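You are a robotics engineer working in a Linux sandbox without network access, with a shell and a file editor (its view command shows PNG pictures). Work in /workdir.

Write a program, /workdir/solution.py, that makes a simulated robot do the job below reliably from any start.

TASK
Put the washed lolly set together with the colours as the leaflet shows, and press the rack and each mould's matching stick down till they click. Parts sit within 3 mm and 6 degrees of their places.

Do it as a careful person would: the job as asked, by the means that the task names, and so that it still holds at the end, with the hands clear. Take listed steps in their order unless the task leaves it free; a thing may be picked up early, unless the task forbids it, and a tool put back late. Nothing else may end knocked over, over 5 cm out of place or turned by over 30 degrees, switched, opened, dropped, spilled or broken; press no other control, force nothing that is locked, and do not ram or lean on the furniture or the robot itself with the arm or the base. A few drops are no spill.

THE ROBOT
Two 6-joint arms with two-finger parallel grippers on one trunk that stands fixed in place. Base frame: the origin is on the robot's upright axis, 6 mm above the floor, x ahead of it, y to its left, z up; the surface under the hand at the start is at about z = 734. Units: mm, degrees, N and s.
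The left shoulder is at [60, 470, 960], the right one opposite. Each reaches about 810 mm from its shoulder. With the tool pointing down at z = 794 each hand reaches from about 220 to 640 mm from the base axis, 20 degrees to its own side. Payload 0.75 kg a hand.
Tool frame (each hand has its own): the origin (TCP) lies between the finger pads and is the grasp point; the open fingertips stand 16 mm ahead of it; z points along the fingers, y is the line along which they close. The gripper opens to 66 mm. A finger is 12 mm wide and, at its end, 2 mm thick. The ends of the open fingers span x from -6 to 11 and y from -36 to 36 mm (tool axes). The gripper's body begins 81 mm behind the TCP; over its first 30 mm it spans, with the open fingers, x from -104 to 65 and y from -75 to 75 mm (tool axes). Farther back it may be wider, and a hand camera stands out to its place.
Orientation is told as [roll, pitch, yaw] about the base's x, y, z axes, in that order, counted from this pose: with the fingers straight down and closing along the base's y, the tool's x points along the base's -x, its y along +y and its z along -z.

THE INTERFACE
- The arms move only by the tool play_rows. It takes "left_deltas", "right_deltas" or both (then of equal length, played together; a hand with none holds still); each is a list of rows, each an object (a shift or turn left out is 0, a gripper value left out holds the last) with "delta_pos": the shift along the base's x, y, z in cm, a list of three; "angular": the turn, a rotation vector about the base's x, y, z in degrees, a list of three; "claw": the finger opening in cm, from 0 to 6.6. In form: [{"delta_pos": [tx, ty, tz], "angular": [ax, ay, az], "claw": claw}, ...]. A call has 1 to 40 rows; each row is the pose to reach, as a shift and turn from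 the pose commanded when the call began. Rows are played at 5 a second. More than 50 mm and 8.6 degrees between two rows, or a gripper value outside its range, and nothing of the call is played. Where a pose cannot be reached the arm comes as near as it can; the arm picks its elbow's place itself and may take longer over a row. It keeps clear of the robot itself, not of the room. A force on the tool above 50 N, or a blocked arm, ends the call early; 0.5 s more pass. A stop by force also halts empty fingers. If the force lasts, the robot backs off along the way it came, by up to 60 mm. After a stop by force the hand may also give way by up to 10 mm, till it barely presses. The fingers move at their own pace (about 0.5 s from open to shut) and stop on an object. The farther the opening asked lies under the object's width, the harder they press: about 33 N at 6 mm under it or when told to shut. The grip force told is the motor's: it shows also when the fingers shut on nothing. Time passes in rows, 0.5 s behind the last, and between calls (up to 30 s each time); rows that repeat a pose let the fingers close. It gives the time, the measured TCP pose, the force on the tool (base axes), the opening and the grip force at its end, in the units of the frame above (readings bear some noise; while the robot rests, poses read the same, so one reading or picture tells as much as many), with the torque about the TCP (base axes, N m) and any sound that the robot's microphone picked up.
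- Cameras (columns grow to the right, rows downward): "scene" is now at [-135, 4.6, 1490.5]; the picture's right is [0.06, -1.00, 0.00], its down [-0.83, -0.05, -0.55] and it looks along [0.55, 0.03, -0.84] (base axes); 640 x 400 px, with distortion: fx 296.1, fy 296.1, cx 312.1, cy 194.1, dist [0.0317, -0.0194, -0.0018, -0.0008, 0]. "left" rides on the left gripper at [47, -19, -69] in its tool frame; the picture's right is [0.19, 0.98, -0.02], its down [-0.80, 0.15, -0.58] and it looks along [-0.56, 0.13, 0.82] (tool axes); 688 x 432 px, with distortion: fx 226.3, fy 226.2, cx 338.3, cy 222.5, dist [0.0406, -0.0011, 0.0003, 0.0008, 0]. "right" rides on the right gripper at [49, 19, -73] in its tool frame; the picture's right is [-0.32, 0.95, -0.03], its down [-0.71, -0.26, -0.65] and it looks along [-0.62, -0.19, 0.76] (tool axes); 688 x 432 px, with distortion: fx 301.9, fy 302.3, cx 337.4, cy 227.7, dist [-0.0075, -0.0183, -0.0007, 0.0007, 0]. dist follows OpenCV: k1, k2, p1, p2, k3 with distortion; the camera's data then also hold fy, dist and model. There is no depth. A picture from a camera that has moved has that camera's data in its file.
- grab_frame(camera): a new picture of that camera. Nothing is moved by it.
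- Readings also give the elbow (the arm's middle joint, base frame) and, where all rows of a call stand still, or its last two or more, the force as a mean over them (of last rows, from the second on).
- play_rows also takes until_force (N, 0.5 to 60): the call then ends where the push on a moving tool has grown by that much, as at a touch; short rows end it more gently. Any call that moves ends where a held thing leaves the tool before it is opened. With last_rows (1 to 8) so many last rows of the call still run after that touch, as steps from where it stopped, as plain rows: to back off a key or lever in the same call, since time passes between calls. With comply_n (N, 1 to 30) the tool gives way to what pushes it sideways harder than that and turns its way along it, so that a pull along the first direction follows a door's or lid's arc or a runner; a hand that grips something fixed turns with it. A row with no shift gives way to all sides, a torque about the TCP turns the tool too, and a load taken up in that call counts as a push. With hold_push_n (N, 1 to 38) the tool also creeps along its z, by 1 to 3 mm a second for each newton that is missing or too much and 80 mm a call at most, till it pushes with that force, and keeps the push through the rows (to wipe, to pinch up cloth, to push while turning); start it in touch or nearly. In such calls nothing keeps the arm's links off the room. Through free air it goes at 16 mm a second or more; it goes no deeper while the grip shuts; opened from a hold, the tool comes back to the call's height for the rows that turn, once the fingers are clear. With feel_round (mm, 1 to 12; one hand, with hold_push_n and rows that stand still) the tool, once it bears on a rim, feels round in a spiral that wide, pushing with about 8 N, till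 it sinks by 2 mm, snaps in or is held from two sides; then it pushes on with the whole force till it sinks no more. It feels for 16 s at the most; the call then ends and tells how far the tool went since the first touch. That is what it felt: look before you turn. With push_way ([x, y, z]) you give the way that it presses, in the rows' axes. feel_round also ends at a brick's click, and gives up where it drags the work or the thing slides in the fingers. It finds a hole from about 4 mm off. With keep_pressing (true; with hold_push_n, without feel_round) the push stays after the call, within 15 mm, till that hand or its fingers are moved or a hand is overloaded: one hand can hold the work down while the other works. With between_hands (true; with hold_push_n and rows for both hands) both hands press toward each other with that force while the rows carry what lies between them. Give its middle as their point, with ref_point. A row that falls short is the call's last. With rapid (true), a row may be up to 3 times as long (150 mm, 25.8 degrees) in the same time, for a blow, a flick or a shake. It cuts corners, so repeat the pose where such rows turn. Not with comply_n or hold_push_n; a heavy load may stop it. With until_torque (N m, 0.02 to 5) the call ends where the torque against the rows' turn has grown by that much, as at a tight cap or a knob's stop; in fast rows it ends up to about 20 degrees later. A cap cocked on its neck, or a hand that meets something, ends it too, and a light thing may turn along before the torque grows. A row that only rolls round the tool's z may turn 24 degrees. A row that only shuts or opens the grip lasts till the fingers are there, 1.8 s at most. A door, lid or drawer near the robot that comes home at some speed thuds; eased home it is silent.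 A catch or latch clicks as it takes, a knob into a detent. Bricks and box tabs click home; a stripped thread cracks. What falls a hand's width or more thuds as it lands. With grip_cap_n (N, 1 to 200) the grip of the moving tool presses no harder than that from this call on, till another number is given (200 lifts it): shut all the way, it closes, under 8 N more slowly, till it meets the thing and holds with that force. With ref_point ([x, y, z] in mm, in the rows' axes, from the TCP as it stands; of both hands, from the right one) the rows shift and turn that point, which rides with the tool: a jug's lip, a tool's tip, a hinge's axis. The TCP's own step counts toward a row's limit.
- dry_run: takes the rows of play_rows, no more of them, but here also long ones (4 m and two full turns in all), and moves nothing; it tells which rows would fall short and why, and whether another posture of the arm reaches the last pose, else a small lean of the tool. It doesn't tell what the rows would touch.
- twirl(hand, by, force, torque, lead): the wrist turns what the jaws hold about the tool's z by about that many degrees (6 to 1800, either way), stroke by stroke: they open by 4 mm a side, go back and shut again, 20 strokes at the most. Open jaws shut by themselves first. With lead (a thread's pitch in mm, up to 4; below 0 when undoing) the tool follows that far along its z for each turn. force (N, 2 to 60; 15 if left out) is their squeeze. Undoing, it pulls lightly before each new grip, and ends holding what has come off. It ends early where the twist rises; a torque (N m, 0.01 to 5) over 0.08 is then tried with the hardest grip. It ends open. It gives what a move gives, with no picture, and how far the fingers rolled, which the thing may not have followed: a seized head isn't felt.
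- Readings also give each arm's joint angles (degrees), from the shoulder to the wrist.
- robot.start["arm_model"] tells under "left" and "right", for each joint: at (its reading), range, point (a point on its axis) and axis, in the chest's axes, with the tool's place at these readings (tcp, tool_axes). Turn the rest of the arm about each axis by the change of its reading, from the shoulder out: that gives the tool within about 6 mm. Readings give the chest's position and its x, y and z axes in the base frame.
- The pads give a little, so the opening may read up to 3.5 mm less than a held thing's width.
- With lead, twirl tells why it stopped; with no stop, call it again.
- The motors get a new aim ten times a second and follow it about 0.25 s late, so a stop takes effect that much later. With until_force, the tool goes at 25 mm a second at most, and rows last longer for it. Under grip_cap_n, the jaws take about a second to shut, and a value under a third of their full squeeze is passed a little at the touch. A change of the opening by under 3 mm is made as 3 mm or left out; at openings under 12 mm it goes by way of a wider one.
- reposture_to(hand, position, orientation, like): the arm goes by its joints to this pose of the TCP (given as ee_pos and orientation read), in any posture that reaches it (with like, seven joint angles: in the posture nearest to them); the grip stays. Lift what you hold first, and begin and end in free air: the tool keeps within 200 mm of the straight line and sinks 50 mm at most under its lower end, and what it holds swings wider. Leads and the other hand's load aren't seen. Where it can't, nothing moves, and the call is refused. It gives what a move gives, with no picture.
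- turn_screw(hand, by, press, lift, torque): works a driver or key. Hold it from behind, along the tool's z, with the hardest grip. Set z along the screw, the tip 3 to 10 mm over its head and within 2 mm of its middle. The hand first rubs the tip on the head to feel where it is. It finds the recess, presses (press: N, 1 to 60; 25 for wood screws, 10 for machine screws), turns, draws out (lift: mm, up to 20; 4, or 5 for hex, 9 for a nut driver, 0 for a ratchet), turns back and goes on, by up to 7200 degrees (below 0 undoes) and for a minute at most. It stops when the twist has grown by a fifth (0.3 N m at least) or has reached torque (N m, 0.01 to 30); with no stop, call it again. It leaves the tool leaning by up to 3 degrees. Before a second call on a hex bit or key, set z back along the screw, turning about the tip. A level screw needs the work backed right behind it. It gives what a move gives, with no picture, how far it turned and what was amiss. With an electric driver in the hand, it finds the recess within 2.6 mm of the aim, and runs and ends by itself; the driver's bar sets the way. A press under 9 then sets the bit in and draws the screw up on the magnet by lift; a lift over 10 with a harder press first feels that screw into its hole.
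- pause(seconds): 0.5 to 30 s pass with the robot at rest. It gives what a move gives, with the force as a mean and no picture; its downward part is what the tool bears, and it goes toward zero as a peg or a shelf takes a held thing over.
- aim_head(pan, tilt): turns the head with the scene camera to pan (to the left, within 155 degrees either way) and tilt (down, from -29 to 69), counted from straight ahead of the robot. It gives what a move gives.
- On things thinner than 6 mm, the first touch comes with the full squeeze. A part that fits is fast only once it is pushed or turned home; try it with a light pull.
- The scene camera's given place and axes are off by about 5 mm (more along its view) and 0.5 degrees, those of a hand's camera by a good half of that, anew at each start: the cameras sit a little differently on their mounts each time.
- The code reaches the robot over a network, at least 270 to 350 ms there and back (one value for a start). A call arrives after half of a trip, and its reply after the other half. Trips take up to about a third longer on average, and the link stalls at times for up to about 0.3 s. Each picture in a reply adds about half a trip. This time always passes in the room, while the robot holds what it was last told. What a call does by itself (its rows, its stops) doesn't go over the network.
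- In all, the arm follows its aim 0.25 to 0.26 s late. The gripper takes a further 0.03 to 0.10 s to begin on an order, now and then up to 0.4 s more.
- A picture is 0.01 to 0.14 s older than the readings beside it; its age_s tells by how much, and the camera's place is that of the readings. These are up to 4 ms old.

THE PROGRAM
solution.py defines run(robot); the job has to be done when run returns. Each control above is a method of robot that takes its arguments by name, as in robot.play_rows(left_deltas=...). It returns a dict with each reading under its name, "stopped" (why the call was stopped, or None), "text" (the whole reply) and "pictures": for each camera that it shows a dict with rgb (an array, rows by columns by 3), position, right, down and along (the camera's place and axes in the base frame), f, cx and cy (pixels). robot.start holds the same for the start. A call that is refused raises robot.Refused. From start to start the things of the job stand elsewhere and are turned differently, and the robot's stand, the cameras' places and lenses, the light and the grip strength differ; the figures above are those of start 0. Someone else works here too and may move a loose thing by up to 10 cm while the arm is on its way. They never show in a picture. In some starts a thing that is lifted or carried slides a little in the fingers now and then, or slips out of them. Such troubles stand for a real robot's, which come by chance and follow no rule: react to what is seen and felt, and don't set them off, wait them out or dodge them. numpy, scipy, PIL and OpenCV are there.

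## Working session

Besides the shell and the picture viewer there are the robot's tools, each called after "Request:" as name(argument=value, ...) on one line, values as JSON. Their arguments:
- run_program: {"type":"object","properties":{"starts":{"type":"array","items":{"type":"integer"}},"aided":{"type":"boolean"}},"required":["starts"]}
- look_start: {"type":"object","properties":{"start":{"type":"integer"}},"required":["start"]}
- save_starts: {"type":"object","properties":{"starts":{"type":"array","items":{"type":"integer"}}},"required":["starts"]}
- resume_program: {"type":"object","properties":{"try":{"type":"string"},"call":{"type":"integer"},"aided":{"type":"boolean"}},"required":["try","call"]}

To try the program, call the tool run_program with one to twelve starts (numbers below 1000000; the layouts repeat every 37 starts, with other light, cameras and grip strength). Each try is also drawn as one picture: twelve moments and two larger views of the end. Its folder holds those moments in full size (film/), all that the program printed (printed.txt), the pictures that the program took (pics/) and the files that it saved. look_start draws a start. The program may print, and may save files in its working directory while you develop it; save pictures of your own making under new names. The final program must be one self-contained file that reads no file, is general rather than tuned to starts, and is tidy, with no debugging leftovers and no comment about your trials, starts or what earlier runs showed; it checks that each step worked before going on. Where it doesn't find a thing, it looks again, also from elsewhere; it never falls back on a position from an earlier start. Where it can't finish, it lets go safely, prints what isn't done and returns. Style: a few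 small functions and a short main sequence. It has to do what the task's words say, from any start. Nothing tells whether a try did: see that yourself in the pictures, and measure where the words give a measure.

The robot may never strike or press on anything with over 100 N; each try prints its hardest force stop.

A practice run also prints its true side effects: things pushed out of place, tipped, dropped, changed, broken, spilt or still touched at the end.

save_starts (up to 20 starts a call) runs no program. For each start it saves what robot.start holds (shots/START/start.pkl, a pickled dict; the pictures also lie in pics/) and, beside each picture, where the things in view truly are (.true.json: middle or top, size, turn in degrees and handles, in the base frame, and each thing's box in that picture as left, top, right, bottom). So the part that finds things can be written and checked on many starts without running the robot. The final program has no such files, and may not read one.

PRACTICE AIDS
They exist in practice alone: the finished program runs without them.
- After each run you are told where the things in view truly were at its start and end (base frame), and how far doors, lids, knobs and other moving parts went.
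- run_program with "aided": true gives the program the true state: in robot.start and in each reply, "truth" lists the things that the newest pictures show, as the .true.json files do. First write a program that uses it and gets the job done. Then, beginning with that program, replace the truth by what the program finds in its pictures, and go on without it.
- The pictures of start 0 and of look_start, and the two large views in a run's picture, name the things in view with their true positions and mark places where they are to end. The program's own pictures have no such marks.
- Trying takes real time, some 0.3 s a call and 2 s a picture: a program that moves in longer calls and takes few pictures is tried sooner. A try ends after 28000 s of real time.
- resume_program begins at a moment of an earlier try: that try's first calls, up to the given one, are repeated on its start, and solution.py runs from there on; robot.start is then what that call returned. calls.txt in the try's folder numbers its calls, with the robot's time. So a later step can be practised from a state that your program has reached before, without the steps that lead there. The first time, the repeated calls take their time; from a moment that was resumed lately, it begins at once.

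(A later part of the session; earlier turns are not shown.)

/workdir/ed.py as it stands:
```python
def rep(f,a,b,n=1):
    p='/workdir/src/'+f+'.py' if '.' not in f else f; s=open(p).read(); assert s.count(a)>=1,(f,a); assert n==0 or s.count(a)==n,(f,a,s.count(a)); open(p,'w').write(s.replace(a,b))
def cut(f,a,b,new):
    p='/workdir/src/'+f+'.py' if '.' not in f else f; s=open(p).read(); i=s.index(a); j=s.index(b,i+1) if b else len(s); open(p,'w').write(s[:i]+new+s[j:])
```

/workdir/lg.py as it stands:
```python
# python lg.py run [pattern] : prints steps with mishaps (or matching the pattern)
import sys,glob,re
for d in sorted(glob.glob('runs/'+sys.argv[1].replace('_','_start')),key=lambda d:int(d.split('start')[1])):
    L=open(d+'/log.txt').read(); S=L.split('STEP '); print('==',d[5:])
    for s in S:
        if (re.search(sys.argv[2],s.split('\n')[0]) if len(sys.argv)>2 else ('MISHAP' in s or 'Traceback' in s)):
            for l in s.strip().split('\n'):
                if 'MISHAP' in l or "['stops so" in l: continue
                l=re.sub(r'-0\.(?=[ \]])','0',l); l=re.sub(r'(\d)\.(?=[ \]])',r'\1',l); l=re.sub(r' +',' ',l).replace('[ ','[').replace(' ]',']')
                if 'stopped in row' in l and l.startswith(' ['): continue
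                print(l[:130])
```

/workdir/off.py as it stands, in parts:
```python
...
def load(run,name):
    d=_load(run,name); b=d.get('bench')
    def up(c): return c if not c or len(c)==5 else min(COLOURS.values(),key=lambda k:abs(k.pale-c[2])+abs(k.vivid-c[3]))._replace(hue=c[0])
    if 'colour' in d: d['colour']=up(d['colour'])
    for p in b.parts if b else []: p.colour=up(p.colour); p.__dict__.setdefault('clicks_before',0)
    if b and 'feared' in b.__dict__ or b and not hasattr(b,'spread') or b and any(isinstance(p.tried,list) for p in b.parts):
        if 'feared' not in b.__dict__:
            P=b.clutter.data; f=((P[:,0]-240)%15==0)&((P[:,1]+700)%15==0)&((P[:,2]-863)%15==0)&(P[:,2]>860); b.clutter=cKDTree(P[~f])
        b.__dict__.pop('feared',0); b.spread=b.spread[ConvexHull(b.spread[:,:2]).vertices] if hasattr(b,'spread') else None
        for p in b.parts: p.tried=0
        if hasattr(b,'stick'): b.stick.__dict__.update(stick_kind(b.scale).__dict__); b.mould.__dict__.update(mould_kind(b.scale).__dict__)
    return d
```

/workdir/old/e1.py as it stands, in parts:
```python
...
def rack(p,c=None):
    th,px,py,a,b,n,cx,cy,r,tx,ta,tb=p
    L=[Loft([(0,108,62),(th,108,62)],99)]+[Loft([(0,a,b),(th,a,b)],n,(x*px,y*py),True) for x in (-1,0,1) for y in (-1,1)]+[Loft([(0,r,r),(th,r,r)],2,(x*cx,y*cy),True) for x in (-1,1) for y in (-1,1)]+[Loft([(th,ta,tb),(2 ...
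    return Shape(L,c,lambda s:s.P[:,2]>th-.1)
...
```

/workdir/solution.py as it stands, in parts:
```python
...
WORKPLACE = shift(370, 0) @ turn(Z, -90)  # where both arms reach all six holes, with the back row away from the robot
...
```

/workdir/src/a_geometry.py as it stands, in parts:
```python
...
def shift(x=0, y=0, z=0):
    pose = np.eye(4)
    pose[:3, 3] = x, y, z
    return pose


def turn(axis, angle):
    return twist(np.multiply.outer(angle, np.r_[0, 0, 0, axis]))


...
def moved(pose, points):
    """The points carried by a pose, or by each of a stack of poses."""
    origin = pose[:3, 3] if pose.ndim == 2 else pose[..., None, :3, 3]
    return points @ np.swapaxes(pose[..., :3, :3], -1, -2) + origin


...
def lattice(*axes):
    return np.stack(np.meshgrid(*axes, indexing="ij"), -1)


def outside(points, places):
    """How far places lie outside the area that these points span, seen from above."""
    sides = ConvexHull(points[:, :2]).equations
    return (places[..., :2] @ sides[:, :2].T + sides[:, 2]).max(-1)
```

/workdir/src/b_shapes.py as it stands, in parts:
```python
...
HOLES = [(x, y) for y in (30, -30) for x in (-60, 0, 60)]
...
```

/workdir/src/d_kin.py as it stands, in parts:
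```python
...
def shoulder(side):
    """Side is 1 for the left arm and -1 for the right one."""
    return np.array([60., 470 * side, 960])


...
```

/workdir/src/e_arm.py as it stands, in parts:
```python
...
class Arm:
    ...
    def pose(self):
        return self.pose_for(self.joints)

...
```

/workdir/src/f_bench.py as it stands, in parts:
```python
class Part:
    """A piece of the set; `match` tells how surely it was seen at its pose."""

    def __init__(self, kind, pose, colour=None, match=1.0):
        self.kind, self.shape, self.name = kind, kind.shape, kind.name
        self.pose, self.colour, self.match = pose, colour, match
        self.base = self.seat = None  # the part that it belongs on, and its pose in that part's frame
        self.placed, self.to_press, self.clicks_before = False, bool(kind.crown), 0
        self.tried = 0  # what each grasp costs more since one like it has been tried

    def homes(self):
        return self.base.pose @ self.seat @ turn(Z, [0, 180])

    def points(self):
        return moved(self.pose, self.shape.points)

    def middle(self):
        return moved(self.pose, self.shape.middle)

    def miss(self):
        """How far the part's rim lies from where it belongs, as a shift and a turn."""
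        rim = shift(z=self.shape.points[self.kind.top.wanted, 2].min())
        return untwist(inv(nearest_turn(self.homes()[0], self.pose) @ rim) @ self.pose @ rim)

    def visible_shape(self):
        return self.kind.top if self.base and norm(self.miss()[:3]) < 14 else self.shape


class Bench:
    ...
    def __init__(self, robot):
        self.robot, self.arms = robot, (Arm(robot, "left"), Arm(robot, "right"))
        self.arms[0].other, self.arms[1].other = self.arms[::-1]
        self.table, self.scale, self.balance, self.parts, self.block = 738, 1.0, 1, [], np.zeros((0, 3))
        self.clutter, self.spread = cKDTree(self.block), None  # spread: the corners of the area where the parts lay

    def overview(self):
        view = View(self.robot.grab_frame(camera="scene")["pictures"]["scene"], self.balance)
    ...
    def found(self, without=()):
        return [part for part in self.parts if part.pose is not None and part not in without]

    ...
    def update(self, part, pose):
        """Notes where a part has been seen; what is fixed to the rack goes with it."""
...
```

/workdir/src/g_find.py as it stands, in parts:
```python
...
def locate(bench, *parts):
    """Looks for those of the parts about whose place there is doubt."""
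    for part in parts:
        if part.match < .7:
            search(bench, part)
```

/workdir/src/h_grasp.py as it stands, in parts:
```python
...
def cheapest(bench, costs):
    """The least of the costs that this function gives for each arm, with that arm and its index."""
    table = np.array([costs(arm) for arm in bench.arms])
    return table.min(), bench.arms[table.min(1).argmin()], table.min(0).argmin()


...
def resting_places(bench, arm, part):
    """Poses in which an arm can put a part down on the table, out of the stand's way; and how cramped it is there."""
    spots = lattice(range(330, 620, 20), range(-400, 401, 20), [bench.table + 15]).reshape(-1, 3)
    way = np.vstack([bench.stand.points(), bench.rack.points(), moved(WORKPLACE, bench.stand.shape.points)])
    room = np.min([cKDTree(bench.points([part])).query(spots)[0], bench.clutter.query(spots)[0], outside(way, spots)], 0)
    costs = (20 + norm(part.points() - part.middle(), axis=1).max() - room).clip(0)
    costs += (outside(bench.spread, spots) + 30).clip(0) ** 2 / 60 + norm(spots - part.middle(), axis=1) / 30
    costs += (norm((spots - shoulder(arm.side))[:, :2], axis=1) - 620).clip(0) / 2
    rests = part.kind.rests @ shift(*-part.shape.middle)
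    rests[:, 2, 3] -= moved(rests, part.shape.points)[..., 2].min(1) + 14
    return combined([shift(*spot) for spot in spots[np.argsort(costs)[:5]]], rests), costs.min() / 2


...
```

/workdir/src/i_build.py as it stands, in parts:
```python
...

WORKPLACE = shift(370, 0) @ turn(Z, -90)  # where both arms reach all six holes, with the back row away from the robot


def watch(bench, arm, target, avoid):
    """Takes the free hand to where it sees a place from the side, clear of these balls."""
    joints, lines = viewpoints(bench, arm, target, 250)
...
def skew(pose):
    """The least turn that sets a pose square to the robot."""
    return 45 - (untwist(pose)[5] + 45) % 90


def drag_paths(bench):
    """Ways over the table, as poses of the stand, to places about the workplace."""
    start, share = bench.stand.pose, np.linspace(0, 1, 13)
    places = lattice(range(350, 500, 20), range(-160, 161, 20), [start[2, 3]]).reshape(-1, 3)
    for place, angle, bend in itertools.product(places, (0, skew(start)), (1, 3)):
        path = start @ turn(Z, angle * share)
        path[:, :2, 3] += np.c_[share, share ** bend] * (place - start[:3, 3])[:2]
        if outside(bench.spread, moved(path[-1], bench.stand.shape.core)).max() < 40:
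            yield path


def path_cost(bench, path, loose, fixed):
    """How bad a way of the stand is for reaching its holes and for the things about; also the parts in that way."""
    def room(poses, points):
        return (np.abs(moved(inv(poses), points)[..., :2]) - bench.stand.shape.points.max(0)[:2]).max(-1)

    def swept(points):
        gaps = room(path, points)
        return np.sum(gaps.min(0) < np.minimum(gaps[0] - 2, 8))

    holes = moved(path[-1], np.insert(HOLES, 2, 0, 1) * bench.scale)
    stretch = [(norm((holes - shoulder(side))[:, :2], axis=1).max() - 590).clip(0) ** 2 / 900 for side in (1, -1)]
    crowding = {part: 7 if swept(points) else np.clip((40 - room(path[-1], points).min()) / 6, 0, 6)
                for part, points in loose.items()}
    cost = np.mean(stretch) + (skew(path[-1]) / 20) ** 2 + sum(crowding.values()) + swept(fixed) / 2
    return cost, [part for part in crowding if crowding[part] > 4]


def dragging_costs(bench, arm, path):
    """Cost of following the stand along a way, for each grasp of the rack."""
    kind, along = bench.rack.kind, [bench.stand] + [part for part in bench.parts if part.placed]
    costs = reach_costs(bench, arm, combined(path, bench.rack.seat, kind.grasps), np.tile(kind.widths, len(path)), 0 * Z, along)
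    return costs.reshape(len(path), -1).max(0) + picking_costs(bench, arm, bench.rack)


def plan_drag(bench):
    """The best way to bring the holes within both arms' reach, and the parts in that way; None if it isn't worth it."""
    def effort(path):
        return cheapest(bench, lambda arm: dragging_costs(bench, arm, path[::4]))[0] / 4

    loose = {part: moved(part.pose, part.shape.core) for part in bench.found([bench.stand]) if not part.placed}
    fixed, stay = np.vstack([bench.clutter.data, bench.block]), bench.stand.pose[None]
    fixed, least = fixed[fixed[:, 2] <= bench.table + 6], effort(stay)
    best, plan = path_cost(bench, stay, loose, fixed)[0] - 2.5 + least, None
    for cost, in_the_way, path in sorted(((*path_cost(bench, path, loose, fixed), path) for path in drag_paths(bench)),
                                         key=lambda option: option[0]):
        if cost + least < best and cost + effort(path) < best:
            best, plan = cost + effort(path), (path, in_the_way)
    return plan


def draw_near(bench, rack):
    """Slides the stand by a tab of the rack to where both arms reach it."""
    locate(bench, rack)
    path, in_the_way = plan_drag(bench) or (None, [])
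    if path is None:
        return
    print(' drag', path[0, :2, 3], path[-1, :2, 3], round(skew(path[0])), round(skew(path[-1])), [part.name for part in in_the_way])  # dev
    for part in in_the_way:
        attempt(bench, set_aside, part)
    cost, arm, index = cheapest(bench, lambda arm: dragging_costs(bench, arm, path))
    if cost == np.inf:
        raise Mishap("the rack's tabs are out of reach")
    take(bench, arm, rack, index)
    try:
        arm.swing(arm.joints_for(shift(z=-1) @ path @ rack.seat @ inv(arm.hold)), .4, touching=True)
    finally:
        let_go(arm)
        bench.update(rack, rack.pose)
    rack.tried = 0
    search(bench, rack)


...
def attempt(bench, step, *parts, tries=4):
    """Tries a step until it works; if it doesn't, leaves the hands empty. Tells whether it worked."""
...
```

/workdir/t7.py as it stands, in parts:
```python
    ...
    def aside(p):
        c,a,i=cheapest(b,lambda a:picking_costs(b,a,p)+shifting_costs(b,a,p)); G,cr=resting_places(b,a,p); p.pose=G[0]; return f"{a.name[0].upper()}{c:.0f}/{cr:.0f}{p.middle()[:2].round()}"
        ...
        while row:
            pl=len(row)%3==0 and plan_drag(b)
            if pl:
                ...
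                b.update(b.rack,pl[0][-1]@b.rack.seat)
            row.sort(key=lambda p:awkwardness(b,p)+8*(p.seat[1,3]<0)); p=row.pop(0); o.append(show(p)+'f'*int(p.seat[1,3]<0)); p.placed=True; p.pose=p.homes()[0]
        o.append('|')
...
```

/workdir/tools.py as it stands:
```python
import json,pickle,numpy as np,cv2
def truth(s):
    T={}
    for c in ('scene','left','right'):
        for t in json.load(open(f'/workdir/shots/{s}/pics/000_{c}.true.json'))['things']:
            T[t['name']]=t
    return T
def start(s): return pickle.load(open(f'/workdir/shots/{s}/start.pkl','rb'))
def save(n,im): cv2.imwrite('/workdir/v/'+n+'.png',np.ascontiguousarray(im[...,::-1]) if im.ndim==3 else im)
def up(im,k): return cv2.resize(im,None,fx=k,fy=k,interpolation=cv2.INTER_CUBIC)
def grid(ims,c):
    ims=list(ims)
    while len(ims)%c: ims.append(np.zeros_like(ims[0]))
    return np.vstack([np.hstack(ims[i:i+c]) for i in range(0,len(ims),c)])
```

```bash
cd /workdir && python lg.py 030_14 'draw_near|set_aside' | head -60; grep -h " drag" runs/030_*/log.txt runs/029_*/log.txt
```

```text
== 030_start14
set_aside orange stick 100 188.9
 pick orange stick right 12.7 1705 [0.2 -0.2 -1 355.6 -197.2 766.3]
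 see orange stick 1 1.0 [0 0 -0.1 0 -0.1 0] 102
 see orange stick 1 0.99 [-0.2 0 0.1 0 -0.1 0] 104
 shut right orange stick 6.6 7.7 0 [0.4 0.4 -1.3 -0.4 0.1 0] 108 235.8
draw_near rack 145 304.5
 drag [595.2 -65] [350 -80] 2 2 ['orange stick']
set_aside orange stick 145 304.5
 search orange stick [330.1 -200.2 764.3] 3 0.92 [0.9 0 -0.4 330.2 -199.8 752.1] 151
 pick orange stick right 10.0 1704 [-0.1 -0.2 -1 308 -198.3 771]
 see orange stick 1 0.98 [-0.1 0 0 0 0 0] 153
 see orange stick 1 0.98 [0 -0.1 -0.2 0 0.2 -0.1] 155
 shut right orange stick 6.6 7.7 0 [-1.1 0.4 0.2 0.1 0.1 -0.1] 157 337.9
 see rack 1 0.99 [-0.1 0.2 0 0 0 0] 165
 see rack 1 0.98 [0.1 0 0 0 0 0] 167
 shut right rack 7.3 7.0 0 [-0.7 -0.1 -1.2 -0.2 0 0.2] 172 365.7
 [173 t371.8] None ['heard: thud']
 search rack [351.7 -80.4 814.3] 3 0.94 [0 0 1 353.7 -80.3 795.8] 181
draw_near rack 191 410.9
 search rack [353.7 -80.2 814.3] 3 0.96 [0 0 1 353.4 -80.1 795.2] 197
draw_near rack 265 601.7
 drag [352.6 -80.5] [370 20] 2 0 ['yellow stick']
set_aside yellow stick 265 601.7
 pick yellow stick left 13.1 697 [0.2 0.1 -1 475.6 118.5 772.2]
 see yellow stick 1 0.95 [-0.1 -0.1 -0.3 0 0.2 -0.1] 267
 see yellow stick 1 0.84 [-0.3 0 0 0 -0.1 0.1] 269
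 shut left yellow stick 6.6 7.7 0 [-0.7 0.2 0.9 -0.1 0.4 -0.2] 275 624.3
 see rack 1 0.98 [-0.1 0.2 0 0 0 0] 283
 see rack 1 0.95 [-0.2 0.2 0 0 0 0] 285
 shut right rack 7.3 7.0 0 [-0.5 -0.3 0.2 -0.1 0.1 0] 288 649.1
 search rack [374.1 17.2 814.3] 3 0.88 [0 0 1 374.3 17.5 795] 298
draw_near rack 388 874.8
draw_near rack 602 1321.7
 LAG left [-8 -5.2 -5.2] 18 [-6.5 7.9 -1.7] 604
 search rack [375.3 16.3 814.3] 3 0.88 [0 0 1 375.1 16.3 795.5] 609
 drag [571.2  69.6] [350.  20.] -1 -1 []
 drag [595.2 -26.7] [350.  20.] 10 10 []
 drag [555.4 135.8] [350. 140.] 12 0 ['blue mould']
 drag [352.  140.5] [350. 100.] 1 1 ['yellow stick']
 drag [356.8 103. ] [350.  80.] -1 -1 []
 drag [546.   45.8] [350.   0.] 3 0 ['green stick']
 drag [595.2 -65. ] [350. -80.] 2 2 ['orange stick']
 drag [352.6 -80.5] [370.  20.] 2 0 ['yellow stick']
 drag [588.7  38.6] [370.  20.] -18 0 []
 drag [567.6  11.6] [370.   0.] 14 0 []
 drag [565.9  42. ] [350.  20.] 14 0 []
 drag [590.1  97.2] [350.  40.] -11 0 []
 drag [563. -53.] [370. -20.] 23 0 []
 drag [535.2  -6.9] [350.  20.] 1 1 ['yellow stick']
 drag [545.9  45. ] [350.   0.] 3 0 ['green stick']
 drag [514.8  -1.2] [370. -20.] -12 -12 []
 drag [373.6 -19.4] [350.   0.] -11 0 []
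 drag [564.   13.2] [370.   0.] 14 0 []
 drag [567.5  41.6] [350.  20.] 15 0 []
 drag [578. -65.] [390. -80.] 28 0 []
 drag [394.  -83.5] [390. -20.] 0 0 []
 drag [560.7 -24.7] [350.  20.] 12 12 []
 drag [499.3  58.5] [350.  80.] -3 0 []
 drag [358.   79.9] [350. 100.] -2 -2 []
 drag [555.9 -46.7] [350.   0.] 5 0 ['yellow stick']
 drag [532.8 -95.7] [350. -20.] 16 16 []
```

```bash
cd /workdir && python lg.py 030_12 | head -120
```

```text
== 030_start12
put_in orange stick 462 1017.6
 pick orange stick right 40.9 1894 [0.4 0.1 -0.9 608.3 -149.9 778.5]
 see orange stick 1 0.95 [0.4 0.1 -0.1 0 0.2 0.1] 464
 see orange stick 1 0.94 [-0.2 -0.1 0.1 0 -0.5 -0.2] 466
something is in the right hand's way
 pick orange stick right 47.5 1894 [0.4 0.1 -0.9 607.9 -149.5 778.5]
 see orange stick 1 0.98 [-0.1 0 0 0 0.5 0.2] 478
 see orange stick 1 0.88 [0.4 0 0 0 -0.2 -0.1] 481
the right arm is held up
 LAG right [-3.4 -5 -14.8] 5 [14.2 7.8 -4.5] 489
 pick orange stick right 53.5 1894 [0.4 0.1 -0.9 607.8 -149.4 778.5]
 see orange stick 1 0.99 [-1 -0.2 0.3 0 -1.1 -0.4] 491
 see orange stick 1 0.89 [0.2 0 0 0 -0.1 0] 494
 shut right orange stick 6.5 7.5 0 [0.1 0.6 0.4 0 0 -0.2] 498 1075.0
 meet 9.1 9 [-0.2 0.4 0.9]
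 see orange stick 2 0.87 [0 -0.4 0.3 2.1 0.1 2.5] 503
 see orange stick 3 0.88 [0.1 -0.1 -0.4 -1.9 -0.3 0.7] 505
 shut left orange stick 10.4 11.7 0 [0.2 -0.8 -0.3 0 -0.1 0.3] 507 1095.0
 see rack 2 0.96 [-0.6 -0.3 0 0 0 0.1] 513
 see orange stick 2 0.94 [-0.5 -0.3 0.2 -0.6 -0.3 -1.2] 513
 in [1.9 0 13.9 0.2 -0.1 0.2] [-0.2 -0.7 8.1]
 down [-0.9 -0.1 1.8 -0.1 0.3 0.1] [1.2 -1.6 9.7]
 [522 t1126.0] None ['heard: snap']
 pressed True [-1.3 0 0.3 -0.3 0.4 0.1] [-7.4 6.1 5.5]
 see rack 2 0.96 [0 0.2 0 0 0 0] 527
 see orange stick 2 0.99 [0.3 0 0.6 0.1 0 0] 527
SEATED orange stick [-1 -0.2 0.9 -0.2 0.4 0.1] 527 1130.6
put_in green stick 568 1225.4
 ROUTE right 0.4 568
 search green stick [633.9 -63.5 762.8] 3 0.82 [-0.7 -0.6 -0.4 633.6 -63.2 750.2] 575
 pick green stick right 91.6 1666 [0.3 0.5 -0.8 618.5 -78.9 754]
 see green stick 1 0.84 [0.2 0.1 0.3 0 0.1 -0.1] 579
 see green stick 1 0.74 [0.2 0 0 0 0 0] 581
something is in the right hand's way
 pick green stick right 97.9 1666 [0.3 0.5 -0.8 618.6 -79.5 754]
 see green stick 1 0.84 [-0.3 0 0 0 -0.1 0] 592
 see green stick 1 0.75 [0.4 0 0 0 0.1 -0.1] 594
 shut right green stick 21.1 22.1 0 [-1 -0.1 0.2 0.2 -0.2 0] 597 1294.0
 meet 22.8 2210 [-0.5 -0.7 -0.6]
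 see green stick 2 0.68 [-0.2 -1.2 0.2 0.3 -0.1 1.9] 602
 see green stick 3 0.69 [0.1 0 -0.3 0 0.1 0.1] 604
 shut left green stick 6.5 7.6 0 [0 -0.8 -0.9 0.3 0 0] 606 1314.5
 meet 10.3 8 [0.2 -0.9 0.4]
 see green stick 2 0.82 [0.1 -0.3 0.3 -0.3 -1 -0.2] 612
 see green stick 3 0.84 [0.1 -0.1 -0.1 0.2 0.5 -0.4] 614
 shut right green stick 10.4 11.7 0 [-0.3 -0.7 -0.3 0 -0.3 0] 617 1335.9
 see rack 2 0.96 [0.5 -0.2 0 0 0 0.1] 624
 see green stick 2 0.48 [0.1 0.3 -0.7 0.7 -0.1 0.1] 624
 in [0.9 -0.4 19 -0.1 -0.3 -0.1] [-0.6 -0.7 10]
 down [0.2 -0.2 2.2 0.3 -0.2 -0.2] [3 4.9 11.3]
 [635 t1375.8] None ['heard: snap']
 pressed True [-0.3 -0.3 0.2 0.3 -0.1 -0.2] [-7.3 -10.1 6.3]
 LAG right [-1.3 -2.4 -8.6] 6 [0.3 1.2 -6] 638
 see rack 2 0.95 [0.9 -0.2 0 0 0 -0.2] 640
 see green stick 2 0.8 [-1.6 0.5 -0.3 -0.1 0 -0.2] 640
SEATED green stick [-0.9 -0.2 -0.2 0.2 -0.2 -0.3] 640 1380.4
```

```bash
cd /workdir && python cj.py 030_12 463 498; python cj.py 030_12 578 597; cat pv.py mp.py
```

```text
463 r 25 p [ 584 -164  832] q [31.1 44.9 67.2 -3.5 45.9 -4.2] trail [0.2 0.6 1.  0.3 0.1 0. ] F [-13  -7   2] 20.3
465 r 5 p [ 598 -159  802] q [30.9 50.7 62.1 -3.8 45.  -3.9] trail [ 0.2  0.8  0.5  0.2  0.5 -0.3] F [-13  -7   2] 20.3
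467 r 4 p [ 606 -155  782] q [30.8 54.4 59.1 -3.6 43.8 -4. ] trail [ 0.3  0.3  0.9 -0.3  0.1  0.6] F [-15  -9   5] 20.3
468 r 2 p [ 608 -154  782] q [30.8 54.6 58.7 -3.6 43.9 -4.2] trail [ 0.4  0.3  0.6 -0.   0.2  0.5] F [-15  -8   6] 20.3
469 r 2 p [ 608 -154  782] q [30.7 54.8 58.3 -3.3 44.3 -4.6] trail [0.4 0.3 0.2 0.2 0.1 0.2] F [-13  -6   5] 20.3
470 r 2 p [ 608 -154  782] q [30.6 54.8 58.4 -3.2 44.1 -4.7] trail [ 0.3  0.1 -0.7  0.4 -0.2  0.1] F [-3  0  9] 20.3
471 r 2 p [ 608 -154  782] q [30.6 54.8 58.4 -3.2 44.1 -4.7] trail [ 0.4  0.  -0.8  0.5 -0.3  0.1] F [2 3 9] 20.5
472 r 2 p [ 608 -154  782] q [30.6 54.8 58.4 -3.2 44.2 -4.7] trail [ 0.4 -0.1 -1.1  0.5 -0.3  0.1] F [10 10 10] 20.3
473 r 2 p [ 608 -154  782] q [30.6 54.8 58.5 -3.1 44.  -4.9] trail [ 0.4 -0.2 -1.1  0.6 -0.5 -0. ] F [13 11 13] 20.3
474 l 2 p [288  42 984] q [62.5 33.4 55.8 -1.4 99.4 66.9] trail [-0.2  0.9  0.1  0.3  0.1 -0.1] F [-7 14 -5] 66.0
475 r 2 p [ 608 -155  782] q [30.6 54.7 58.5 -3.1 44.  -4.9] trail [ 0.4 -0.2 -1.   0.6 -0.5 -0. ] F [14 10 12] 20.3
476 r 7 p [ 586 -163  832] q [30.9 45.2 66.8 -2.7 45.7 -5.2] trail [-0.1  3.5 -0.6  0.4 -0.1 -0.3] F [14  9 -4] 20.3
477 r 3 p [ 583 -164  834] q [31.1 44.5 67.6 -3.3 45.8 -4.7] trail [-0.2  3.4 -0.4  0.5  0.  -0.6] F [14  8 -4] 20.3
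479 r 5 p [ 599 -158  806] q [30.9 50.2 62.7 -3.9 44.3 -3.4] trail [ 0.1  0.7  0.4  0.2  0.1 -0.2] F [-8 -5  2] 20.3
480 r 2 p [ 597 -160  802] q [30.8 50.3 62.9 -3.6 44.7 -3.6] trail [-0.1  0.7 -0.4  0.5  0.  -0.4] F [2 2 2] 20.3
482 r 4 p [ 606 -155  782] q [30.8 54.6 58.6 -3.5 44.5 -4.2] trail [ 0.   0.4  0.4  0.2  0.7 -0.1] F [-15  -8   5] 20.3
483 r 2 p [ 607 -154  782] q [30.8 54.7 58.5 -3.6 44.2 -4.2] trail [ 0.1  0.3  0.3  0.2  0.5 -0.1] F [-14  -8   6] 20.3
484 r 2 p [ 609 -153  782] q [30.8 54.8 58.5 -3.5 43.7 -4.1] trail [0.2 0.1 0.3 0.2 0.  0. ] F [-13  -7   5] 20.3
485 r 2 p [ 607 -154  782] q [30.8 54.7 58.5 -3.5 44.2 -4.1] trail [ 0.2  0.  -0.9  0.4 -0.1  0.1] F [4 5 7] 20.3
486 r 2 p [ 607 -154  782] q [30.8 54.7 58.5 -3.6 44.2 -4.1] trail [ 0.3 -0.1 -0.9  0.4 -0.2  0.1] F [10  9 14] 20.3
487 l 2 p [288  42 984] q [62.5 33.4 55.8 -1.4 99.4 66.8] trail [-0.2  0.9  0.1  0.3  0.1 -0.2] F [-7 14 -4] 66.0
488 r 2 p [ 607 -154  782] q [30.7 54.7 58.7 -3.5 43.9 -4.2] trail [ 0.3 -0.2 -0.8  0.5 -0.4 -0. ] F [11  8 14] 20.3
489 r 6 p [ 580 -167  822] q [31.  45.4 68.1 -3.6 45.5 -3.9] trail [-0.2  3.5 -0.4  0.4 -0.1 -0.2] F [14  8 -4] 20.3
490 r 3 p [ 583 -164  833] q [31.1 44.7 67.4 -3.2 46.1 -4.3] trail [-0.3  3.5  0.4  0.5  0.2 -0.6] F [ 1  0 -6] 20.3
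492 r 5 p [ 599 -157  806] q [30.9 50.4 62.2 -3.3 44.6 -5.1] trail [ 0.1  1.2 -0.4  0.   1.   0.4] F [-14  -7   1] 20.3
493 r 2 p [ 597 -159  802] q [30.7 50.4 62.9 -2.9 44.5 -5.8] trail [ 0.1  1.2 -0.9  0.4  0.3 -0.3] F [1 2 1] 20.3
495 r 4 p [ 606 -156  781] q [30.5 54.5 59.3 -2.9 43.7 -6.1] trail [ 0.1  0.9  0.2  0.1  0.5 -0.1] F [-14  -7   4] 20.3
496 r 2 p [ 608 -156  781] q [30.5 54.6 59.  -2.9 43.5 -6.2] trail [ 0.1  0.9  0.   0.1  0.4 -0.2] F [-10  -6   3] 20.3
497 r 2 p [ 606 -156  780] q [30.5 54.6 59.1 -2.6 43.9 -6.1] trail [ 0.   0.9  0.1  0.2  0.2 -0.2] F [-13  -7   2] 20.3
498 r 2 p [ 607 -156  780] q [30.4 54.6 59.  -2.6 43.9 -6.1] trail [ 0.   0.9  0.   0.2  0.2 -0.2] F [2 1 2] 6.5
578 r 28 p [ 603 -112  810] q [ 27.5  53.5  59.8  30.5  40.7 145.9] trail [ 0.3  0.2  0.9  0.  -1.2 -0.4] F [4 2 2] 34.6
580 r 5 p [615 -98 780] q [ 28.2  61.3  49.9  29.   42.9 148.8] trail [-0.1  0.6  1.   0.2 -0.7 -0.6] F [-18  -9   3] 34.6
582 r 4 p [622 -85 763] q [ 29.   66.7  42.3  27.5  44.1 151.8] trail [-0.2  0.4  0.7  0.  -0.6  0. ] F [-17 -10   5] 34.6
583 r 2 p [622 -85 763] q [ 29.1  66.7  42.2  27.2  44.2 152. ] trail [-0.3  0.2  0.6 -0.2 -0.6  0.5] F [-16 -10   6] 34.6
584 r 2 p [622 -85 763] q [ 29.1  66.8  42.1  27.2  44.3 151.9] trail [-0.4  0.1  0.5 -0.2 -0.6  0.6] F [-7 -4  8] 34.6
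585 r 2 p [622 -85 763] q [ 29.1  66.8  42.1  27.2  44.2 151.7] trail [-0.4 -0.2  0.5 -0.1 -0.8  0.4] F [-7 -5  8] 34.3
586 r 2 p [622 -84 763] q [ 29.1  66.9  41.8  27.3  44.5 151.9] trail [-0.4 -0.2  0.2 -0.1 -0.8  0.6] F [-14  -9   8] 34.6
587 r 2 p [622 -84 762] q [ 29.   67.   41.9  27.7  44.3 152.1] trail [-0.5 -0.3 -0.7  0.4 -1.   0.9] F [17  6 12] 34.6
588 l 2 p [ 306  466 1062] q [ -2.3 -21.2 111.2   4.1  90.3  -0.8] trail [ 0.   1.2  0.3  0.1 -0.5 -0.3] F [8 0 4] 20.3
589 r 2 p [622 -84 762] q [ 29.   66.9  42.   27.7  44.3 152.1] trail [-0.5 -0.4 -0.6  0.4 -1.   0.9] F [17  6 13] 34.6
590 r 8 p [ 601 -111  806] q [ 27.6  53.9  59.4  30.6  41.4 147.3] trail [ 0.3  3.2  0.6  0.1 -0.7 -0.2] F [17  9 -5] 34.6
591 r 3 p [ 605 -114  810] q [ 27.2  53.8  58.9  30.5  41.9 146.5] trail [ 0.2  3.2  1.3  0.5 -0.8 -0.4] F [ 5  2 -4] 34.6
593 r 6 p [615 -97 782] q [ 28.3  60.8  50.6  28.8  42.3 149. ] trail [-0.1  0.6  1.2  0.3 -0.9 -0.6] F [-17  -9   3] 34.6
595 r 4 p [620 -85 761] q [ 29.1  66.3  43.4  27.6  43.5 151.5] trail [-0.1 -0.1  2.1  0.1 -1.5 -0.2] F [-18 -10   4] 34.6
596 r 2 p [621 -84 760] q [ 29.1  66.9  42.4  27.5  43.9 151.3] trail [-0.1  0.3  1.2  0.1 -0.5 -0.1] F [-18 -10   5] 34.6
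597 r 2 p [621 -84 760] q [ 29.1  66.9  42.4  27.5  43.9 151.3] trail [-0.1  0.3  1.3  0.1 -0.5 -0.1] F [-15 -10   4] 21.1
# python pv.py run n... : raw pictures taken at those calls
from off import *
run=sys.argv[1]; d=rundir(run); P=sorted(glob.glob(d+'/pics/*.png'),key=lambda f:int(os.path.basename(f).split('_')[0]))[3:]
N=[n for name,kw,r,n in recs(run) if name=='grab_frame']; ims=[]
for a in sys.argv[2:]:
    k=int(np.argmin(np.abs(np.array(N)-int(a)))); ims.append(label(cv2.resize(cv2.imread(P[k])[...,::-1].copy(),(688,432)),f'{N[k]} '+os.path.basename(P[k])))
save('a',grid(ims,2))
# python mp.py run name [run name..] : map of the bench from above
from off import *
def chart(b,k=1.):
    im=np.full((int(650*k),int(1100*k),3),40,'u1'); to=lambda p:np.int32(np.c_[550-p[:,1],830-p[:,0]]*k)
    c=b.clutter.data; c=c[np.argsort(c[:,2])]; col=cv2.applyColorMap(np.uint8((c[:,2:]-b.table).clip(0,255)),cv2.COLORMAP_JET)[:,0,::-1]
    for p,q in zip(to(c),col): cv2.circle(im,tuple(p),2,tuple(map(int,q)),-1)
    for p in to(b.block): cv2.circle(im,tuple(p),0,(160,120,60))
    for part in b.found():
        q=(220,220,220) if not part.colour else tuple(int(x) for x in cv2.cvtColor(np.float32([[[part.colour[0]%360,.6,255]]]),cv2.COLOR_HSV2RGB)[0,0])
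        for p in to(part.points()): cv2.circle(im,tuple(p),0,q)
    for a in b.arms:
        B=a.balls()
        for p,r in zip(to(B),B[:,3]): cv2.circle(im,tuple(p),int(r*k),(120,120,120),1)
    return im
if __name__=='__main__':
    A=sys.argv[1:]; ims=[label(chart(load(r,n)['bench'],.6),r+' '+n) for r,n in zip(A[::2],A[1::2])]; save('a',grid(ims,2))
```

```bash
cd /workdir && python pv.py 030_12 464 466 579 581 && echo ok
```

```text
ok
```

View /workdir/v/a.png

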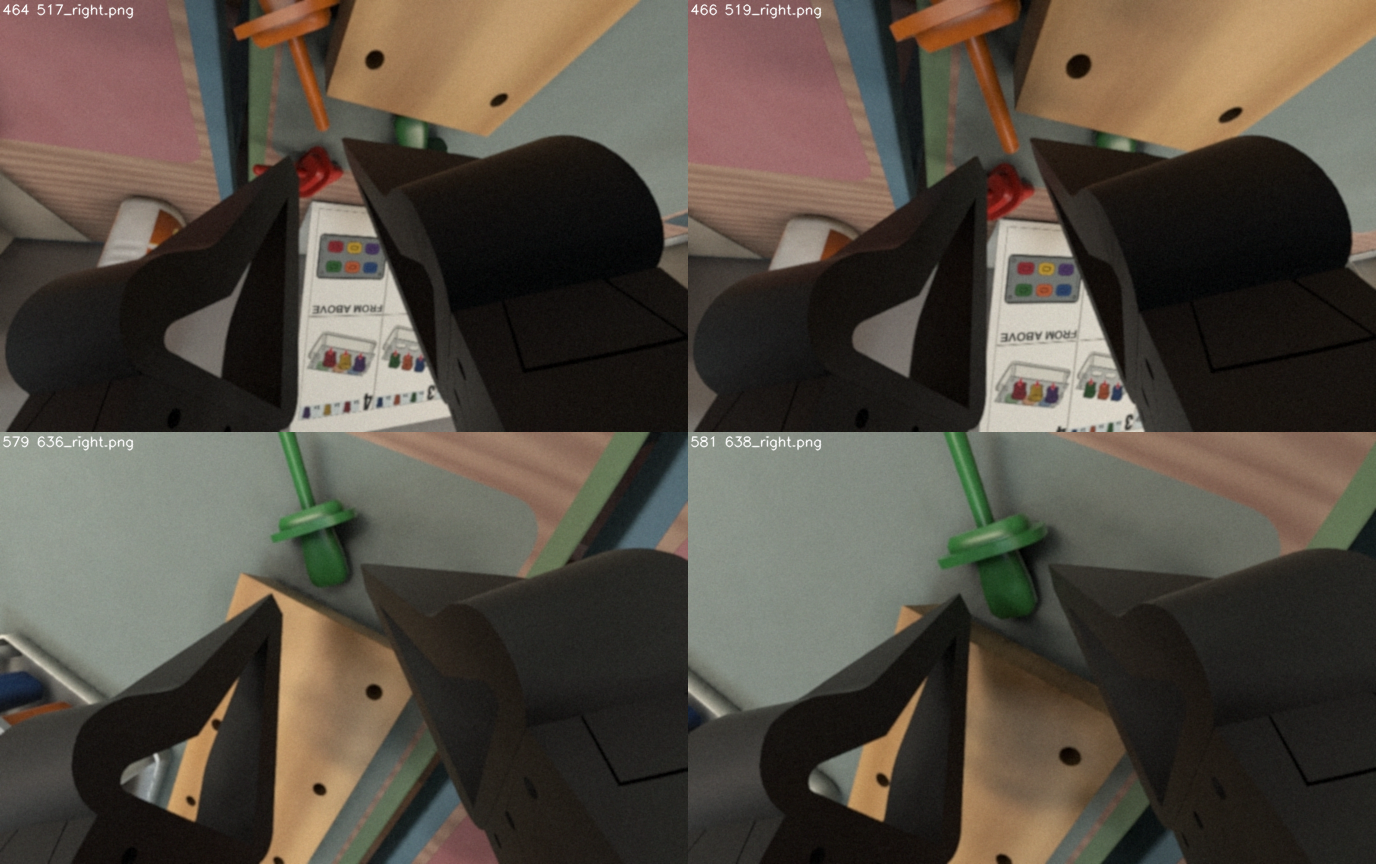

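```bash
cd /workdir && ls -la v/a.png src/ && cat src/d_kin.py
```

```text
-rw-r--r-- 1 agent agent 1684975 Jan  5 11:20 v/a.png

src/:
total 124
drwxr-xr-x 2 agent agent  4096 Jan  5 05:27 .
drwxr-xr-x 9 agent agent  4096 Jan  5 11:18 ..
-rw-r--r-- 1 agent agent  2524 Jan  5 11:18 a_geometry.py
-rw-r--r-- 1 agent agent  6744 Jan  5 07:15 b_shapes.py
-rw-r--r-- 1 agent agent 18423 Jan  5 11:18 c_vision.py
-rw-r--r-- 1 agent agent  4522 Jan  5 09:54 d_kin.py
-rw-r--r-- 1 agent agent  9835 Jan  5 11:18 e_arm.py
-rw-r--r-- 1 agent agent 14193 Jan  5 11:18 f_bench.py
-rw-r--r-- 1 agent agent  9840 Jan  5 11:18 g_find.py
-rw-r--r-- 1 agent agent 12614 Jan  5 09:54 h_grasp.py
-rw-r--r-- 1 agent agent 11222 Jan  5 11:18 i_build.py
-rw-r--r-- 1 agent agent  4357 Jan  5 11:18 z_main.py
# ---------------------------------------------------------------- arm kinematics

UPPER_ARM, FOREARM, HAND_LENGTH = (59.55, 0, 300), 300, 199.8
JOINT_LOW = np.array([-60, -70, 22, -165, 12, -170])
JOINT_HIGH = np.array([100, 68.5, 150, 165, 121, 170])


def shoulder(side):
    """Side is 1 for the left arm and -1 for the right one."""
    return np.array([60., 470 * side, 960])


def links(side, joints):
    """Poses of the elbow, the wrist and the tool for one set of joint angles or a stack of them."""
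    q = np.moveaxis(np.asarray(joints, float), -1, 0)
    elbow = shift(*shoulder(side)) @ turn(Z, -side * q[0]) @ turn(Y, q[1]) @ shift(*UPPER_ARM) @ turn(Y, q[2])
    wrist = elbow @ shift(z=FOREARM) @ turn(Z, -side * q[3]) @ turn(Y, q[4])
    return elbow, wrist, wrist @ turn(Z, -side * q[5]) @ shift(z=HAND_LENGTH)


def tool_pose(side, joints):
    return links(side, joints)[2]


def joint_angles(side, pose):
    """Joint angles for one tool pose or a stack of them; NaN where the arm is too short."""
    wrist = pose[..., :3, 3] - HAND_LENGTH * pose[..., :3, 2] - shoulder(side)
    upper, span, crook = norm(UPPER_ARM), norm(wrist, axis=-1), np.arctan2(UPPER_ARM[0], UPPER_ARM[2])
    x, y, z = np.moveaxis(wrist, -1, 0)
    at_shoulder = np.arccos(np.clip((upper ** 2 + span ** 2 - FOREARM ** 2) / (2 * upper * span), -1, 1))
    at_elbow = np.arccos(np.clip((upper ** 2 + FOREARM ** 2 - span ** 2) / (2 * upper * FOREARM), -1, 1))
    pan, lift, bend = np.degrees([np.arctan2(y, x), np.arctan2(np.hypot(x, y), z) - at_shoulder - crook,
                                  np.pi - at_elbow + crook])
    rest = np.swapaxes(turn(Z, pan) @ turn(Y, lift + bend), -1, -2) @ pose
    roll, nod, spin = np.degrees([np.arctan2(rest[..., 1, 2], rest[..., 0, 2]), np.arccos(rest[..., 2, 2].clip(-1, 1)),
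                                  np.arctan2(rest[..., 2, 1], -rest[..., 2, 0])])
    joints = np.stack([-side * pan, lift, bend, -side * roll, nod, -side * spin], -1)
    return np.where((span < upper + FOREARM)[..., None], joints, np.nan)


def leeway(joints):
    """How many degrees the joints keep from their limits; negative where the pose is out of reach."""
    return np.nan_to_num(np.minimum(joints - JOINT_LOW, JOINT_HIGH - joints).min(-1), nan=-99)


PAD, FINGERTIP = 3, 16  # x of the pads' middle and z of their ends, in the tool's frame
# cuts across a finger: z, x from, x to, and its inner and outer side counted from the pad
FINGER = np.array([(16, -2, 8, 0, 2.5), (-22, -9.5, 16, 2, 17), (-42, -14, 24, 3, 21), (-52, -17, 31, 3, 25),
                   (-68, -16, 20, 3, 27)])
# balls (x, y, z, radius) that fill the hand behind its fingers
PALM = np.array([(4, y, -88, 25) for y in (-58, -29, 0, 29, 58)] + [(52, y, -83, 18) for y in (-18, 18)]
                + [(-92, y, -116, 29) for y in (-10, 10)]
                + [(-55, 0, -120, 26), (0, 0, -125, 42), (0, 0, -165, 38), (0, 0, -200, 42)], float)
BALL = unit(lattice(*[(-1, -.3, .3, 1)] * 3).reshape(-1, 3))


def finger_bodies(width):
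    """Corners of the convex pieces of both fingers at this opening."""
    return np.array([[(x, side * (width / 2 + y), cut[0]) for cut in cuts for x in cut[1:3] for y in cut[3:]]
                     for cuts in zip(FINGER, FINGER[1:]) for side in (-1, 1)])


def hand_balls(width):
    """Balls that fill the whole hand at this opening, or at each of many."""
    balls = []
    for z in (14.5, 10, 4, -3, -12, -23, -37, -52):
        x0, x1, inner, outer = (np.interp(-z, -FINGER[:, 0], column) for column in FINGER.T[1:])
        radius = (outer - inner) / 2
        balls += [(x, inner + radius, z, radius) for x in np.linspace(x0 + radius, x1 - radius, 3 if z > 0 else 2)]
    finger = balls + np.multiply.outer(width, [(0, .5, 0, 0)])
    return np.concatenate([finger, finger * (1, -1, 1, 1), PALM + 0 * finger[..., :1, :]], -2)


def moved_balls(pose, balls):
    centres = moved(pose, balls[..., :3])
    return np.concatenate([centres, balls[..., 3:] + 0 * centres[..., :1]], -1)


def gaps_between(balls, others):
    """Gap of each ball to the nearest of the others."""
    centres = np.array_split(balls[..., :3].reshape(-1, 3), balls.size // 20000 + 1)
    gaps = np.concatenate([(cdist(some, others[:, :3]) - others[:, 3]).min(1) for some in centres])
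    return gaps.reshape(balls.shape[:-1]) - balls[..., 3]


def gap_between(balls, others):
    return gaps_between(balls, others).min(-1)


# ---------------------------------------------------------------- moving an arm
```

```bash
cd /workdir && cat > e3.py <<'EOF'
from ed import *
rep('i_build','''WORKPLACE = shift(370, 0) @ turn(Z, -90)  # where both arms reach all six holes, with the back row away from the robot


''','''
''')
rep('f_bench','''class Part:
    """A piece''','''WORKPLACE = shift(370, 0) @ turn(Z, -90)  # where both arms reach all six holes, with the back row away from the robot


class Part:
    """A piece''')
rep('f_bench','''the corners of the area where the parts lay
''','''the corners of the area where the parts lay
        self.way = WORKPLACE[None]  # poses that are kept free for the stand
''')
rep('h_grasp','''bench.rack.points(), moved(WORKPLACE, bench.stand.shape.points)])''','''bench.rack.points(), *moved(bench.way, bench.stand.shape.core)])''')
cut('i_build','def drag_paths','def dragging_costs','''def drag_paths(bench):
    """Ways over the table, as poses of the stand, to places about the workplace."""
    start, share = bench.stand.pose, np.linspace(0, 1, 13)
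    places = lattice(range(350, 500, 20), range(-160, 161, 20), [start[2, 3]]).reshape(-1, 3)
    for place, angle, bend in itertools.product(places, (0, skew(start)), (1, 3)):
        path = start @ turn(Z, angle * share)
        path[:, :2, 3] += np.c_[share, share ** bend] * (place - start[:3, 3])[:2]
        yield path


def path_cost(bench, path, loose, fixed, clearing):
    """How bad a way of the stand is for reaching its holes and for the things about; also the parts in that way."""
    def room(poses, points):
        return (np.abs(moved(inv(poses), points)[..., :2]) - bench.stand.shape.points.max(0)[:2]).max(-1)

    def swept(points):
        gaps = room(path, points)
        return np.sum(gaps.min(0) < np.minimum(gaps[0] - 2, 8))

    overhang = outside(bench.spread, moved(path[-1], bench.stand.shape.core)).max()  # the table may end there
    if overhang > 40 and len(path) > 1:
        return np.inf, []
    holes = moved(path[-1], np.insert(HOLES, 2, 0, 1) * bench.scale)
    stretch = [(norm((holes - shoulder(side))[:, :2], axis=1).max() - 590).clip(0) ** 2 / 900 for side in (1, -1)]
    crowding = {part: clearing if swept(points) else np.clip((40 - room(path[-1], points).min()) / 6, 0, 6)
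                for part, points in loose.items()}
    cost = np.mean(stretch) + (skew(path[-1]) / 20) ** 2 + max(overhang - 15, 0) / 8 + swept(fixed) / 2
    return cost + sum(crowding.values()), [part for part in crowding if crowding[part] > 4]


''')
cut('i_build','def plan_drag','    cost, arm, index = cheapest(bench, lambda arm: dragging_costs(bench, arm, path))','''def plan_drag(bench, clearing):
    """The best way into both arms' reach, None if none pays, and the parts to clear from it at this cost for each."""
    def effort(path):
        return cheapest(bench, lambda arm: dragging_costs(bench, arm, path[::4]))[0] / 4

    loose = {part: moved(part.pose, part.shape.core) for part in bench.found([bench.stand]) if not part.placed}
    fixed, stay = np.vstack([bench.clutter.data, bench.block]), bench.stand.pose[None]
    fixed, least = fixed[fixed[:, 2] <= bench.table + 6], effort(stay)
    best, plan = path_cost(bench, stay, loose, fixed, clearing)[0] - 2.5 + least, (None, [])
    options = [(*path_cost(bench, path, loose, fixed, clearing), path) for path in drag_paths(bench)]
    for cost, in_the_way, path in sorted(options, key=lambda option: option[0]):
        if cost + least < best and (total := cost + effort(path)) < best:
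            best, plan = total, (path, in_the_way)
    return plan


def draw_near(bench, rack):
    """Clears a way for the stand, and slides it by a tab of the rack to where both arms reach it."""
    locate(bench, rack)
    path, in_the_way = plan_drag(bench, 7)
    if in_the_way:
        print(' clear', path[-1, :2, 3], [part.name for part in in_the_way])  # dev
        bench.way = path
        for part in in_the_way:
            attempt(bench, set_aside, part)
        locate(bench, *in_the_way)
        path, _ = plan_drag(bench, np.inf)
    if path is None:
        return
    print(' drag', path[0, :2, 3], path[-1, :2, 3], round(skew(path[0])), round(skew(path[-1])))  # dev
''')
rep('off.py',"    if 'colour' in d:","    if b: b.__dict__.setdefault('way',WORKPLACE[None])\n    if 'colour' in d:")
cut('t7.py',"            pl=len(row)%3==0","            row.sort",'''            pl=plan_drag(b,7) if len(row)%3==0 else (None,[])
            if pl[1]:
                o.append(f"<{pl[0][-1,0,3]:.0f},{pl[0][-1,1,3]:.0f} {' '.join(p.name for p in pl[1])}>"); b.way=pl[0]
                for p in pl[1]: o.append(aside(p))
                pl=plan_drag(b,np.inf)
            if pl[0] is not None:
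                o.append(f"[{pl[0][-1,0,3]:.0f},{pl[0][-1,1,3]:.0f} o{outside(b.spread, moved(pl[0][-1], b.stand.shape.core)).max():.0f}]")
                b.update(b.rack,pl[0][-1]@b.rack.seat)
''')
EOF
python e3.py && export OMP_NUM_THREADS=1 && (timeout 550 python t7.py 030_14 030_12 030_13 030_9 > o1.txt 2>&1 & timeout 550 python t7.py 030_8 030_10 030_11 030_15 > o2.txt 2>&1; wait; cat o1.txt o2.txt)
```

```text
030_14 ON:orange stickR13/3[ 330. -220.] rR12g <350,-80 orange stick> R21/12[ 330. -260.] [350,-80 o39] bL16 pL13f yL15f <370,0 yellow stick> L13/3[590. 200.] [390,0 o10] rL17 oL15f gL49 | pR13f gR23g rR27g bR27g yL24gf oR24gf | 72
030_12 rL11g <350,140 blue mould> L10/1[510. 320.] [350,140 o15] bL12 oL13 gL15 yL12f pL13f rL30f | pR23gf bR31g yR30gf [350,80 o12] oR41g rR33gf gR97 | 58
030_13 ON:blue stickR44/12[ 450. -280.] rL11g <350,0 green stick> L21/11[330. 200.] [350,0 o13] pL12 oL13 gL14f rL14f bL26 yL25f | bR26g gL23gf yR27gf rR35gf oR44g pR65g | 81
030_9 rR10g [390,-20 o10] bL15 rL19 oL16f pL22f yL29f gL38g | gR24g bR25g rR30g pR24gf yR25gf oR25gf | 66
030_8 rL11g [350,40 o27] rL12 oL13 bL14 yL12f pL22f gL34gf | rR17 oR23g pR22gf bR42 yR29gf gR68gf | 72
030_10 rL11g [370,20 o18] pL12 yL14 rL16 gL14f oL12f bL17f | yR24g pR29g rR30g bR26gf oR27gf gR32gf | 54
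030_11 rR13g [370,20 o20] rL15 yL15 oL12f bL13f gL19f pL39g | rR12 pR24g yR25g oR24gf bR27gf g?f | 58
030_15 rL11g [390,20 o15] bL13 oL14 gL16 rL14f yL14f pL27f | oR24g gR25g bR25g yR25gf rR25gf pR27gf | 45
```

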